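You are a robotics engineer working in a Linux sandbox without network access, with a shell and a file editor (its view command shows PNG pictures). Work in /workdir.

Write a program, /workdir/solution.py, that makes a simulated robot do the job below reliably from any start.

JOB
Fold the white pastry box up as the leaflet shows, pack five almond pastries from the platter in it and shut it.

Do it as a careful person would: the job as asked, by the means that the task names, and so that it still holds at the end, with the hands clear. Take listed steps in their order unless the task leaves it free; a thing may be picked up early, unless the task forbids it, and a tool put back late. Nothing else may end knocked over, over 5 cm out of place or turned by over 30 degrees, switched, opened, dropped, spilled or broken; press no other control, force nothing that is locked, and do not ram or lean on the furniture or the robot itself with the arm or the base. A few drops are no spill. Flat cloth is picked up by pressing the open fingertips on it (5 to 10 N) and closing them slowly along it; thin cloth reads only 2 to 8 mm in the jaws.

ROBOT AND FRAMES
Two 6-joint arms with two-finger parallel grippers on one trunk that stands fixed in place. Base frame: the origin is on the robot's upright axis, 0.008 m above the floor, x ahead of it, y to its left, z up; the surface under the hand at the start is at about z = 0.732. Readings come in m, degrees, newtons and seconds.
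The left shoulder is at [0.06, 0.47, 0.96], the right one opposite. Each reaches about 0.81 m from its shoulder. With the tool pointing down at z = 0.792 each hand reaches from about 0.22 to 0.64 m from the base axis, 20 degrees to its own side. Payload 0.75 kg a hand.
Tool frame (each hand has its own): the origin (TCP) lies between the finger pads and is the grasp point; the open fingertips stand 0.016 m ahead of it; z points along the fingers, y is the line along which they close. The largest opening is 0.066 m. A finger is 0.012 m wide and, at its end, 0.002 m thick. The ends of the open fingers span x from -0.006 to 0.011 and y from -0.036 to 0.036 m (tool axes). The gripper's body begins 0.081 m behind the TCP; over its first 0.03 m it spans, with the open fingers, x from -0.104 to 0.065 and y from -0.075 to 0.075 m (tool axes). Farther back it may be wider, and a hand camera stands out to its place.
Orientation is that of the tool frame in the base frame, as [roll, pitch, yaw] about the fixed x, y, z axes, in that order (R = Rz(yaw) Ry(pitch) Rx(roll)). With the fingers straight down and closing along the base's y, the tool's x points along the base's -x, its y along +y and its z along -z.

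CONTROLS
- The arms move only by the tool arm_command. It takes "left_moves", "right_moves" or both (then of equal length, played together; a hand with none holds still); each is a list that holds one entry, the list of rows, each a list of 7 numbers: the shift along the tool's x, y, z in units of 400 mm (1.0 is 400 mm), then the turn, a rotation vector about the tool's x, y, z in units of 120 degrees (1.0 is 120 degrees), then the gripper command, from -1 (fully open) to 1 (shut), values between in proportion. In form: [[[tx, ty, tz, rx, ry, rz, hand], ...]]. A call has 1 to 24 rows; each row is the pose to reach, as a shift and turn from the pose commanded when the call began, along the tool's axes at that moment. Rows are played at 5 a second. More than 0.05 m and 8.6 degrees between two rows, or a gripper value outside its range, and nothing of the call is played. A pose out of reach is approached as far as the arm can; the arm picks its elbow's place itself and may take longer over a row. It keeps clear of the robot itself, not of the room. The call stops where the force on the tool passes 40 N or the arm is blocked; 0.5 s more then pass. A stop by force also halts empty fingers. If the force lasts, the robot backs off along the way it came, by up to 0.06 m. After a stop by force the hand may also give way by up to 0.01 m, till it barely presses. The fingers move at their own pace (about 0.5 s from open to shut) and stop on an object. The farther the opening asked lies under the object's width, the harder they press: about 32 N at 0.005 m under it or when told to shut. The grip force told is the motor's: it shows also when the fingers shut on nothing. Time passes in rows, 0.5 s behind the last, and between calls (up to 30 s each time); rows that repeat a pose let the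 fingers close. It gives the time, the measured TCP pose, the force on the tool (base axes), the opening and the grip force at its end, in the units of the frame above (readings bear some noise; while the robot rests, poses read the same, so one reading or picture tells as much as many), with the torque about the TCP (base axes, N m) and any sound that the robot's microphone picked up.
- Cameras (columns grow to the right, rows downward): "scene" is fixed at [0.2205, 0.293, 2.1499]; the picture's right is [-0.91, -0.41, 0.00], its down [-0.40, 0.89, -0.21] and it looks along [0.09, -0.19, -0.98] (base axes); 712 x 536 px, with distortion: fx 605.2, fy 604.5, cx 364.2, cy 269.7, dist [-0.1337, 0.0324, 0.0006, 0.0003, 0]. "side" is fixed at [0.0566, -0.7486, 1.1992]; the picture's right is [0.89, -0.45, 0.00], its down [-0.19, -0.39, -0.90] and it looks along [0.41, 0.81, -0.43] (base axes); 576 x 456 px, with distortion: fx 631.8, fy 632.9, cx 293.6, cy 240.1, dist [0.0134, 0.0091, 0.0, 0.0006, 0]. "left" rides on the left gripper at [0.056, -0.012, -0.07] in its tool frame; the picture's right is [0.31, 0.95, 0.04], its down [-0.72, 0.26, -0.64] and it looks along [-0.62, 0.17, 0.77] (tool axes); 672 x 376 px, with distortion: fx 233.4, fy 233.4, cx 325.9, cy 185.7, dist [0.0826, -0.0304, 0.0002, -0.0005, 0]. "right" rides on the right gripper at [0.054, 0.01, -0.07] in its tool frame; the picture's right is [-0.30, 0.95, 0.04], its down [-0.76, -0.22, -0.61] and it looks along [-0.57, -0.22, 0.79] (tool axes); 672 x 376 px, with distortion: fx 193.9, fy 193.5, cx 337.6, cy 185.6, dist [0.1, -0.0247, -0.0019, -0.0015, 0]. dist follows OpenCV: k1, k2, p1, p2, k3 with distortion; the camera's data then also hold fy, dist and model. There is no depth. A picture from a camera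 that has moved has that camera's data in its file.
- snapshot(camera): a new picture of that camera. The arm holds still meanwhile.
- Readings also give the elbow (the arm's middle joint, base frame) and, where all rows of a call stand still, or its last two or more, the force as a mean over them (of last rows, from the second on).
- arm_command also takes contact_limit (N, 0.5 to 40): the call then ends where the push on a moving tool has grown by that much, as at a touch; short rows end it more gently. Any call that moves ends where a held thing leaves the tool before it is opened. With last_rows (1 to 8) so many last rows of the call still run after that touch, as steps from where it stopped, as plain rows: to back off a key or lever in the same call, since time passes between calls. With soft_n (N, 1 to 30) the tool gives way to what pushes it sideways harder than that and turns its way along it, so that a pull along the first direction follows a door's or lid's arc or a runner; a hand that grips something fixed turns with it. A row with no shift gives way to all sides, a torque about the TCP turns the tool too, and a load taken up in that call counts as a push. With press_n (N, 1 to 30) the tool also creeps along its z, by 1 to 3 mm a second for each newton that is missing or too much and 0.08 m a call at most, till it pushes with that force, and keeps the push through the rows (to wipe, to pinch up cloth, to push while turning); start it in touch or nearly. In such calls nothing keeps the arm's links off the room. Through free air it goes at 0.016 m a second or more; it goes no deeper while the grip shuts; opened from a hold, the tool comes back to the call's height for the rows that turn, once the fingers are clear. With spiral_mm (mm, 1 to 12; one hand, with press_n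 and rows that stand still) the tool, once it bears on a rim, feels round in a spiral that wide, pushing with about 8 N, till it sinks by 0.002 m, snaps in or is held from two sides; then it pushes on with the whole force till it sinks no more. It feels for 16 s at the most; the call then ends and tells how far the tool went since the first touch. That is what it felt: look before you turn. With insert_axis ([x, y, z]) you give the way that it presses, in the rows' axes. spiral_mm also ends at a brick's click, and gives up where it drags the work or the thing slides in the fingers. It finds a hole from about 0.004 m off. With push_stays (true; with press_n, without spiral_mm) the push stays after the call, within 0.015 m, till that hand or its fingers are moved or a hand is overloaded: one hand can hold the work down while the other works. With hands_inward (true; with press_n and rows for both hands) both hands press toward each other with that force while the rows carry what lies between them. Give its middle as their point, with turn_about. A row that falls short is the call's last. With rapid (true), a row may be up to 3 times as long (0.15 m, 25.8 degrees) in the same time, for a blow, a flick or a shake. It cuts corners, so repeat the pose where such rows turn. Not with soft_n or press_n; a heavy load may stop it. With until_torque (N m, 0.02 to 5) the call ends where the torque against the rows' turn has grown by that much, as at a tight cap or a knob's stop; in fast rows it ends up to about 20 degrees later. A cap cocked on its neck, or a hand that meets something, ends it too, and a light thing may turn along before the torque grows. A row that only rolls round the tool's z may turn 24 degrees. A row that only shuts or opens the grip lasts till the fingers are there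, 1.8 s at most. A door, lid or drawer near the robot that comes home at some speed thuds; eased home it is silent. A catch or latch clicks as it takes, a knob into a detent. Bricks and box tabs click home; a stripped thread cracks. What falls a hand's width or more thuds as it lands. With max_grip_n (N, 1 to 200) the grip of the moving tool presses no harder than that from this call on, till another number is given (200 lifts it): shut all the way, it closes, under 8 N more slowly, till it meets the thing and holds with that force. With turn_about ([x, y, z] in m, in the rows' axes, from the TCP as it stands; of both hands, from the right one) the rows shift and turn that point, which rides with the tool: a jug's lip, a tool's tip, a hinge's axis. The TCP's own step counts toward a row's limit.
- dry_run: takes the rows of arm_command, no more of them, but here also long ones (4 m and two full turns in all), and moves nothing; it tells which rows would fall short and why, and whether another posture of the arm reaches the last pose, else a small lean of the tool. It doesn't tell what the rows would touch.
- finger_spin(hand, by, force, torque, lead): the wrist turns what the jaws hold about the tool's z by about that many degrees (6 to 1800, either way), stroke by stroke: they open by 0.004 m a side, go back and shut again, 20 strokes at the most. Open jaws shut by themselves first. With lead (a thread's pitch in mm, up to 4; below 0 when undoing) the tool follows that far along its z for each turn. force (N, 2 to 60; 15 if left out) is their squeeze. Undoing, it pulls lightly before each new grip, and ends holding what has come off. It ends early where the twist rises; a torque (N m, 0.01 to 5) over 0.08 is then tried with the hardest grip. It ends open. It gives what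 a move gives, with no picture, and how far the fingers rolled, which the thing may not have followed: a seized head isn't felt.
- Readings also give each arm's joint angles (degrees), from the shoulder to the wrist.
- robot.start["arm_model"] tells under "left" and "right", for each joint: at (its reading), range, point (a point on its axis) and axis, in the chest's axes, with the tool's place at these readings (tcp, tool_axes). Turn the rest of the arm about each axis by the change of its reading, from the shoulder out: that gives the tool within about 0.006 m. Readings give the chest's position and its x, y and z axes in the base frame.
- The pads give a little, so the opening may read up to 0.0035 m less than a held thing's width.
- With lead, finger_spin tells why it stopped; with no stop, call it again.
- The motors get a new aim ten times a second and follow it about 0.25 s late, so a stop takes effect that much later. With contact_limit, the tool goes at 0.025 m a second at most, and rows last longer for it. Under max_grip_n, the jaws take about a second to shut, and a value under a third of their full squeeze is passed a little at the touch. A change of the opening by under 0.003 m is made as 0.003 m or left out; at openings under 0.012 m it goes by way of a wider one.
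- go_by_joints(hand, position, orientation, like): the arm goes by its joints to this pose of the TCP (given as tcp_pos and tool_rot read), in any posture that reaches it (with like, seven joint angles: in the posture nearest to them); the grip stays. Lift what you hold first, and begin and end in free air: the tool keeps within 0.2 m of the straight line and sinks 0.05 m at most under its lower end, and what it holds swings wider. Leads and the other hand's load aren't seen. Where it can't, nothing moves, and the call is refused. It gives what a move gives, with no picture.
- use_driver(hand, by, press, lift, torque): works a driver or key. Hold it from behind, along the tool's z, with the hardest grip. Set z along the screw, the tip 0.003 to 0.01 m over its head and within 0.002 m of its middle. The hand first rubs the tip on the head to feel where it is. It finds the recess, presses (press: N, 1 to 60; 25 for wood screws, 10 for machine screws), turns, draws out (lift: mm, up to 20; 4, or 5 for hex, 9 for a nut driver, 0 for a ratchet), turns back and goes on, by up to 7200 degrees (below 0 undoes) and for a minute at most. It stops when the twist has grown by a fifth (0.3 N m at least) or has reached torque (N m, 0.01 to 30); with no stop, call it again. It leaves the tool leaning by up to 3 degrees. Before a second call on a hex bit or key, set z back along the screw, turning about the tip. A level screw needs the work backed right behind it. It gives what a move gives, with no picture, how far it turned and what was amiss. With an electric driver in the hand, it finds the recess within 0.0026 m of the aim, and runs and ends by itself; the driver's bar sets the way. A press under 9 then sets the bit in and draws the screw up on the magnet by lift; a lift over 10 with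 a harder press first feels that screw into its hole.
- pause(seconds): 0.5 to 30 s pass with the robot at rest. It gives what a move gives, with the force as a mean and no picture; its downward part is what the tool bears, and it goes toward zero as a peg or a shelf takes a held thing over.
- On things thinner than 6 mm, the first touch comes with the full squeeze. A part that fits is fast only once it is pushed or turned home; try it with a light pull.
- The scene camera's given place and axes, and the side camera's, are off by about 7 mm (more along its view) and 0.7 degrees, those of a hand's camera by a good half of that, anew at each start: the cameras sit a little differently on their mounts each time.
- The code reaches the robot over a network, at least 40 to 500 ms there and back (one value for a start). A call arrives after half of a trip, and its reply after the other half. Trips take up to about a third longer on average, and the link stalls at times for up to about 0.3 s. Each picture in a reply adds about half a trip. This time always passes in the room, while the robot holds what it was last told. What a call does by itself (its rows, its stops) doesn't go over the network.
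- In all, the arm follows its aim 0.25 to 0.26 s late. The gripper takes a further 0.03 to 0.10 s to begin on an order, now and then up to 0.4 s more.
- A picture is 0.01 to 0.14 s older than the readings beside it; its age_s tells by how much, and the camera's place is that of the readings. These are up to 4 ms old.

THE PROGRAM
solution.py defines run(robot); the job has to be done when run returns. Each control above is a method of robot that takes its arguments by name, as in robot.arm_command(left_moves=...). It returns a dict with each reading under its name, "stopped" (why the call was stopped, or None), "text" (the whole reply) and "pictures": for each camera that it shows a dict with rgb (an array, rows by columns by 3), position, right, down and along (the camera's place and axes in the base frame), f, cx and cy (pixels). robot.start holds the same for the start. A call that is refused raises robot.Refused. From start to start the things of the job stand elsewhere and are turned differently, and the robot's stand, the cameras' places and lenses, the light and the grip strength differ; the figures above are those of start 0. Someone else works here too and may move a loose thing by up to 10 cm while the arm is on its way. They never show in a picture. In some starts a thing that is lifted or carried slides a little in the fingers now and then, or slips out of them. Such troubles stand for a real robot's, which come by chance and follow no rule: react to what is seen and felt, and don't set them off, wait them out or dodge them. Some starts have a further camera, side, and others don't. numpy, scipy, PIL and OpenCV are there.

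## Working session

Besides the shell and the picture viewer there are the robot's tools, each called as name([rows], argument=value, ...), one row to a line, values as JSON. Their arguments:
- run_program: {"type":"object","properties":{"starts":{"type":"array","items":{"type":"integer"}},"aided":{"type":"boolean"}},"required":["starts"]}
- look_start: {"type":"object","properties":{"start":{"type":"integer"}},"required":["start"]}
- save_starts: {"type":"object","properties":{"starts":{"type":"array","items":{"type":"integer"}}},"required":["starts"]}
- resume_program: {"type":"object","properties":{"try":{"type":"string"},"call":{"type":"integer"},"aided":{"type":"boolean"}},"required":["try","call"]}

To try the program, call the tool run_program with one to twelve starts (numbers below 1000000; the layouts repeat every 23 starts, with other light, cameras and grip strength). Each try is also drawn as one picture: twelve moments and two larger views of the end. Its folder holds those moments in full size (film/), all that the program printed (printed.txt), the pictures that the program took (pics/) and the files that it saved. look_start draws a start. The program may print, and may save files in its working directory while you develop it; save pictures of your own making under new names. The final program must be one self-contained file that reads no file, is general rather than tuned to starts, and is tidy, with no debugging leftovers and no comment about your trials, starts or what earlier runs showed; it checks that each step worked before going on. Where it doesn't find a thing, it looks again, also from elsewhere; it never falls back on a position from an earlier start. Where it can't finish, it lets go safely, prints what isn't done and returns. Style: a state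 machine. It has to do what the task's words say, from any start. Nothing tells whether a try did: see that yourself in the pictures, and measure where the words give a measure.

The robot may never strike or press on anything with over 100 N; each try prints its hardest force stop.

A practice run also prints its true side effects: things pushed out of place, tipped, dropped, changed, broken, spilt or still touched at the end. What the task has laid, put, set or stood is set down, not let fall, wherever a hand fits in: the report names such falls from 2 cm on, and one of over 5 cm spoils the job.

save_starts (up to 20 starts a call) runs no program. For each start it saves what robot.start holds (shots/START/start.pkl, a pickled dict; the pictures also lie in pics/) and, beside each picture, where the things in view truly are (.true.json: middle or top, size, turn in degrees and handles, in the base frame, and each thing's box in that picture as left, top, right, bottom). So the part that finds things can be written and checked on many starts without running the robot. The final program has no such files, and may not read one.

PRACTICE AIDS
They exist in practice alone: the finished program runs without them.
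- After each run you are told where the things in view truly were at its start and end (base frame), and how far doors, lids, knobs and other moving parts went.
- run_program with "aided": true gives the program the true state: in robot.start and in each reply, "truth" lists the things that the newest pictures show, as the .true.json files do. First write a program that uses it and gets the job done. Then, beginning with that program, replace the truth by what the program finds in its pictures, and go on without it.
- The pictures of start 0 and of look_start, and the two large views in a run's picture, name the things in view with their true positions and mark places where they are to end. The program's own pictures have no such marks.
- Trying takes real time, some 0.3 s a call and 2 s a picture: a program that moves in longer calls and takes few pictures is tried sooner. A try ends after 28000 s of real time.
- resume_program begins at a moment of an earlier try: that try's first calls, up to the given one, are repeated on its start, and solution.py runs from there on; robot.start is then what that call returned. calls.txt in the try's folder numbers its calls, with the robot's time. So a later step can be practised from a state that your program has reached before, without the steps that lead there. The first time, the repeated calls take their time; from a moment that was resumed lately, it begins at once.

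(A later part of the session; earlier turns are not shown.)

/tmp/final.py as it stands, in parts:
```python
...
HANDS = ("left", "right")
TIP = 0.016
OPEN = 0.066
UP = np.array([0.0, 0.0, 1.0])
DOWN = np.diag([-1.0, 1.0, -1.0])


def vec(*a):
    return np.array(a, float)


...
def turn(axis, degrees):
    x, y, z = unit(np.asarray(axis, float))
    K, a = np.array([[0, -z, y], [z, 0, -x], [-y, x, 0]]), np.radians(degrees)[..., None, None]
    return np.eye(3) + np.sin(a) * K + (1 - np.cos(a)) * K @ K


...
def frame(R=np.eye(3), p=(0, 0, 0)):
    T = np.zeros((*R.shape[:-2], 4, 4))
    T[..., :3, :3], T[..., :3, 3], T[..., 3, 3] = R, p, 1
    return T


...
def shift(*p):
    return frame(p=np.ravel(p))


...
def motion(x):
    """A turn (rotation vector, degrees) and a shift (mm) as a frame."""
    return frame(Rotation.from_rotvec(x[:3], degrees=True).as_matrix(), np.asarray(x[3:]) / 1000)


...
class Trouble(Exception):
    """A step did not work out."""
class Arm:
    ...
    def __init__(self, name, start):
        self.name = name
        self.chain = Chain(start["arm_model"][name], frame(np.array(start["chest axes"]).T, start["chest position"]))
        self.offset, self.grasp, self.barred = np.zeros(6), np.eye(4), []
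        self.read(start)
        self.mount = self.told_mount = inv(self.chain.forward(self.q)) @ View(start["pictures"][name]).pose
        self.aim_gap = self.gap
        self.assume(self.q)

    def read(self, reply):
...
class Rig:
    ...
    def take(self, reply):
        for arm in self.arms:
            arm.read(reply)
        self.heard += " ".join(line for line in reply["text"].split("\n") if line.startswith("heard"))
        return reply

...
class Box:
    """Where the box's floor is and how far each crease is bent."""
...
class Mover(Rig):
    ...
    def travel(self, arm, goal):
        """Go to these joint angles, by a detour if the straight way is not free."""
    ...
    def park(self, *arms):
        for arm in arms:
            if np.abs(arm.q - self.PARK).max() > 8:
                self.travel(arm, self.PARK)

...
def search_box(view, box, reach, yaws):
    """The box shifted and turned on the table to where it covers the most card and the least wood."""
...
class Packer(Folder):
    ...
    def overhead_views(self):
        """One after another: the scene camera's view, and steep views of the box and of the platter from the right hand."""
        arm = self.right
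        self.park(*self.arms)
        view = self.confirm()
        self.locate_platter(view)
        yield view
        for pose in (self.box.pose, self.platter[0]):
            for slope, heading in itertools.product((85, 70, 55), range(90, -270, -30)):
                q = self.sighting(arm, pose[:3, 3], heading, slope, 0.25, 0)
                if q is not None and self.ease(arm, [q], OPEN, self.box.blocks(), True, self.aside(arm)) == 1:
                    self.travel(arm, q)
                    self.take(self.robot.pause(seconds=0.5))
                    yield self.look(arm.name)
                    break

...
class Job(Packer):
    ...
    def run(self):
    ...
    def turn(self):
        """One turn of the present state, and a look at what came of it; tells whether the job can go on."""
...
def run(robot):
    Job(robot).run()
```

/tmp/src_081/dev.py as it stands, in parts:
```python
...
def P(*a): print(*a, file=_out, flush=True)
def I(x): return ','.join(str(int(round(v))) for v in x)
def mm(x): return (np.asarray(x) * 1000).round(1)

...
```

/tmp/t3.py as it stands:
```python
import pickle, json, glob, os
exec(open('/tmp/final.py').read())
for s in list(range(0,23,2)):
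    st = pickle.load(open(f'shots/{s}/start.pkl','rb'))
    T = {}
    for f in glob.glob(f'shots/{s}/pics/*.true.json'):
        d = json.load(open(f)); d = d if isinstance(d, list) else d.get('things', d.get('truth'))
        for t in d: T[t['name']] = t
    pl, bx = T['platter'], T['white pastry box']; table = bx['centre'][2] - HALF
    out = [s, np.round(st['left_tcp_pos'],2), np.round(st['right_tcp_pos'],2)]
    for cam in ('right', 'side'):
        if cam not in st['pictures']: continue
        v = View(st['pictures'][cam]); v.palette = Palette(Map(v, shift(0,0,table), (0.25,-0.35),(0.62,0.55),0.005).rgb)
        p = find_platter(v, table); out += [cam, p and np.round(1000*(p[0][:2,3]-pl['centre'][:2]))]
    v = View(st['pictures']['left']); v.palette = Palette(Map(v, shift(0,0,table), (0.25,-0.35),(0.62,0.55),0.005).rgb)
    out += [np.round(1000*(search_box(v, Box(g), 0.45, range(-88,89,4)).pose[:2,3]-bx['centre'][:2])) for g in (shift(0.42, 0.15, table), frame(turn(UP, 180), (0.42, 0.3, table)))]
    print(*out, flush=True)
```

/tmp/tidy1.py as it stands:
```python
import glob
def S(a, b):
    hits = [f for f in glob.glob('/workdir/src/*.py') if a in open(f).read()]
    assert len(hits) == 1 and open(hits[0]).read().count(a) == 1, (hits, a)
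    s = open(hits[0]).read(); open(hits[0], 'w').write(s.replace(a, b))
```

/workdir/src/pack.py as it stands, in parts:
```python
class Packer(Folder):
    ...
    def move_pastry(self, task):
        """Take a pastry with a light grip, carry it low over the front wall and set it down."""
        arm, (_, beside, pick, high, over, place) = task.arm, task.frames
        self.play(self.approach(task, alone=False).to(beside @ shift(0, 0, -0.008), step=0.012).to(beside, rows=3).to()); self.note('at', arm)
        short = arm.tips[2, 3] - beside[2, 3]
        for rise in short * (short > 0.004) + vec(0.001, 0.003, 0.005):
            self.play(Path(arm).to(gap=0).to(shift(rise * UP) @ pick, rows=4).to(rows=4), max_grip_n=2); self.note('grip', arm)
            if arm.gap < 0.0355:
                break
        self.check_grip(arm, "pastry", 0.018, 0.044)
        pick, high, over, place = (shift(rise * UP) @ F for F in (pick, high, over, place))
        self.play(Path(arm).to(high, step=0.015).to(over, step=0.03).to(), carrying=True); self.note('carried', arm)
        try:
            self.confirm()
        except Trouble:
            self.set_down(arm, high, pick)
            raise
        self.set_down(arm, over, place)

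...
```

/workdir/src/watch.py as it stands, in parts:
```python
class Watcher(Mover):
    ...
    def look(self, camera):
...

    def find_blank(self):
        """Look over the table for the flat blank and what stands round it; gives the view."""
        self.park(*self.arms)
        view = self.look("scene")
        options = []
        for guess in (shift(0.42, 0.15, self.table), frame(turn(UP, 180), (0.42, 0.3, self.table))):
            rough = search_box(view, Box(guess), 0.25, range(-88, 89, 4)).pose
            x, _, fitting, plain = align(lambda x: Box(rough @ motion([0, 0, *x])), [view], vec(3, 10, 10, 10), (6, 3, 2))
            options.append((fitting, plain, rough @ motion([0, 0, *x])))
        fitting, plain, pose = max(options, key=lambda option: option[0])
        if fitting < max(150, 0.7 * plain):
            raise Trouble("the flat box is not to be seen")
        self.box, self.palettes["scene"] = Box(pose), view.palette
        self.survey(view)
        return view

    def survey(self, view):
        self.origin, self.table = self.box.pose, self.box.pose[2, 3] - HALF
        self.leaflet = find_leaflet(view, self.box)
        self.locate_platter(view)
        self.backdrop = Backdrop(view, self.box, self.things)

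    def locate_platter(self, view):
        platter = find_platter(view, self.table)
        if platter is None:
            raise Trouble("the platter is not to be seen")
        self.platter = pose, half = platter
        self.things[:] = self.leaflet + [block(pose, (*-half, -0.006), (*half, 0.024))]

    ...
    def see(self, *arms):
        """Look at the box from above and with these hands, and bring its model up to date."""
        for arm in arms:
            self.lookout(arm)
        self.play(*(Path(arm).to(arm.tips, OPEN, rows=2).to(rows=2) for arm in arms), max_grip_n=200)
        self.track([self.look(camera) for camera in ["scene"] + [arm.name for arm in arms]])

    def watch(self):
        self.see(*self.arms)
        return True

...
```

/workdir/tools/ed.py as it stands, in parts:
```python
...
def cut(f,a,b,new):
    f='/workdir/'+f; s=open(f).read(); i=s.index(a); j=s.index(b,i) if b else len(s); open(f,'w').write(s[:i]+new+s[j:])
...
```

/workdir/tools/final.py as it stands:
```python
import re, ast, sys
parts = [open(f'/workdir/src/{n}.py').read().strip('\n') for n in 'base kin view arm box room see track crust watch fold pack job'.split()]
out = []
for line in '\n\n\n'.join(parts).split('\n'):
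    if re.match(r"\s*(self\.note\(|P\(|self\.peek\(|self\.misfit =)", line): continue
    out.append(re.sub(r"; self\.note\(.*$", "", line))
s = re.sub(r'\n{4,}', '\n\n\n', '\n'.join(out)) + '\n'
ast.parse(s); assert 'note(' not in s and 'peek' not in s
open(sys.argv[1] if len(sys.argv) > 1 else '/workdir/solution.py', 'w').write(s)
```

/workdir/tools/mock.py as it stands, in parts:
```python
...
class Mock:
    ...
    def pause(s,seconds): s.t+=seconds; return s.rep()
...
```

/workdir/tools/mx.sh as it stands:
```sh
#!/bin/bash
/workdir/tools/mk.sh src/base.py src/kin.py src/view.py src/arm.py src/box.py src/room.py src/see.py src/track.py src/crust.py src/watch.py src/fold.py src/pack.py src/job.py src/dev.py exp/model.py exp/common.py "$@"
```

```bash
cd /workdir && sed -i "s/^    pl, bx = /    if 'platter' not in T or 'white pastry box' not in T: continue\n    pl, bx = /; s/range(0,23,2)/range(3,23)/" /tmp/t3.py && OMP_NUM_THREADS=1 python3 /tmp/t3.py
```

```text
3 [0.33 0.12 1.05] [ 0.33 -0.12  1.05] right [10. -8.] side [-2.  7.] [ 7. 14.] [-48. 164.]
5 [0.27 0.11 1.06] [ 0.3  -0.19  1.08] right [ 5. -9.] side [-1. 12.] [375.  69.] [-15. 129.]
8 [0.34 0.11 1.03] [ 0.42 -0.22  0.99] right [21. -1.] side [  0. -10.] [ 0. -7.] [-40. 143.]
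10 [0.35 0.07 0.99] [ 0.4  -0.33  0.98] right [ 27. -15.] side [-3.  0.] [-13.  -2.] [-23. 153.]
11 [0.35 0.08 1.04] [ 0.36 -0.22  1.06] right [ -9. -21.] side [3. 3.] [ -1. -13.] [ -6. 147.]
12 [0.35 0.03 1.  ] [ 0.4  -0.33  1.03] right [  5. -13.] side [ -4. -10.] [ 1. 22.] [-24. 177.]
13 [0.29 0.02 1.04] [ 0.41 -0.34  0.99] right [15. 12.] side [0. 3.] [12. 18.] [ 42. 163.]
14 [0.32 0.16 1.05] [ 0.33 -0.12  1.04] right [-5. -3.] side [4. 3.] [480.  23.] [-225.    3.]
15 [0.28 0.09 1.06] [ 0.38 -0.26  1.  ] right [-6. 12.] side [6. 0.] [34.  8.] [ 79. 158.]
16 [0.29 0.01 1.07] [ 0.42 -0.31  1.05] right [3. 9.] side [-3. -9.] [  3. -27.] [-57. 113.]
17 [0.35 0.01 0.99] [ 0.41 -0.33  0.99] right [27.  0.] side [  3. -18.] [-9.  1.] [-34. 156.]
18 [ 0.35 -0.01  0.97] [ 0.37 -0.3   1.04] right [  7. -14.] side [  1. -29.] [16. 12.] [ 66. 162.]
19 [0.35 0.08 0.98] [ 0.44 -0.37  1.01] right [12.  2.] side [ 21. -43.] [ 5. 20.] [-35. 170.]
21 [0.28 0.06 1.05] [ 0.45 -0.37  1.05] right [ 20. -39.] side [-7. -6.] [-13.  11.] [367.   1.]
```

```bash
cd /workdir && cat > /tmp/t4.py <<'E'
exec(open('/tmp/tidy1.py').read()); exec(open('tools/ed.py').read())
cut('src/watch.py', '    def find_blank(self):', '    def survey(self, view):', '''    def glance(self, arm):
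        """A view from this hand, high over the table as it stood at first."""
        self.travel(arm, arm.first_posture)
        self.take(self.robot.pause(seconds=0.5))
        view = self.look(arm.name)
        self.park(arm)
        return view

    def leads(self):
        """One after another, poses to seek the blank round: before the robot, and where each hand sees card."""
        guesses = [shift(0.42, 0.15, self.table), frame(turn(UP, 180), (0.42, 0.3, self.table))]
        yield guesses
        for view in map(self.glance, self.arms):
            yield [search_box(view, Box(guess), 0.45, range(-88, 89, 4)).pose for guess in guesses]

    def find_blank(self):
        """Look over the table for the flat blank and what stands round it; gives the view."""
        def fit(guess):
            def model(x):
                return Box(rough @ motion([0, 0, *x]))

            rough = search_box(view, Box(guess), 0.25, range(-88, 89, 4)).pose
            x, _, fitting, plain = align(model, [view], vec(3, 10, 10, 10), (6, 3, 2))
            return fitting, plain, model(x)

        self.park(*self.arms)
        for guesses in self.leads():
            view = self.look("scene")
            fitting, plain, box = max(map(fit, guesses), key=lambda option: option[0])
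            if fitting >= max(150, 0.7 * plain):
                self.box, self.palettes["scene"] = box, view.palette
                self.survey(view)
                return view
        raise Trouble("the flat box is not to be seen")

''')
S('''        platter = find_platter(view, self.table)
''', '''        platter = find_platter(view, self.table) or find_platter(self.glance(self.right), self.table)
''')
S('''        self.aim_gap = self.gap
''', '''        self.first_posture, self.aim_gap = self.q, self.gap
''')
S('''"""One after another: the scene camera's view, and steep views of the box and of the platter from the right hand."""''',
  '''"""One after another: the scene camera's view, and the right hand's steep views of the box and the platter."""''')
import re
for f in glob.glob('/workdir/src/*.py'):
    if 'dev' in f: continue
    s = open(f).read(); open(f, 'w').write(s.replace('0.0049', 'TIP_CORNER').replace('max_grip_n=200', 'max_grip_n=FULL_GRIP'))
S('TIP = 0.016\nOPEN = 0.066\n', 'TIP = 0.016\nTIP_CORNER = 0.0049\nOPEN = 0.066\nFULL_GRIP = 200\nPASTRY_GRIP = 2\n')
S('max_grip_n=2);', 'max_grip_n=PASTRY_GRIP);')
E
python3 /tmp/t4.py && python3 tools/final.py /tmp/final.py && awk 'length>120{print NR": "$0}' /tmp/final.py
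cat > exp/fallback.py <<'E'
def main(x):
    global find_platter, align
    fp, al, n = find_platter, align, collections.Counter()
    def find_platter(v, t):
        n['p'] += 1; p = fp(v, t); P('platter', v.camera, p and (I(mm(p[0][:2, 3])), I(mm(p[1]))))
        return None if n['p'] in (1, 4, 7) else p
    def align(*a):
        n['a'] += 1; r = al(*a)
        return (*r[:2], 0, r[3]) if n['a'] <= 2 else r
    x.run()
E
tools/mx.sh exp/all.py; tools/mockall.sh 2 7 11 20; tools/mx.sh exp/fallback.py
```

```text
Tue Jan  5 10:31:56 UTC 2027
2: 519  d7  
7: 509  d6  
11: 753  d8 0r1r2r3r 19 ! the platter's rim is not between the fingers;1 NOT DONE;19 move_platter;
20: 537  d8  
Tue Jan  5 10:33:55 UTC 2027
```

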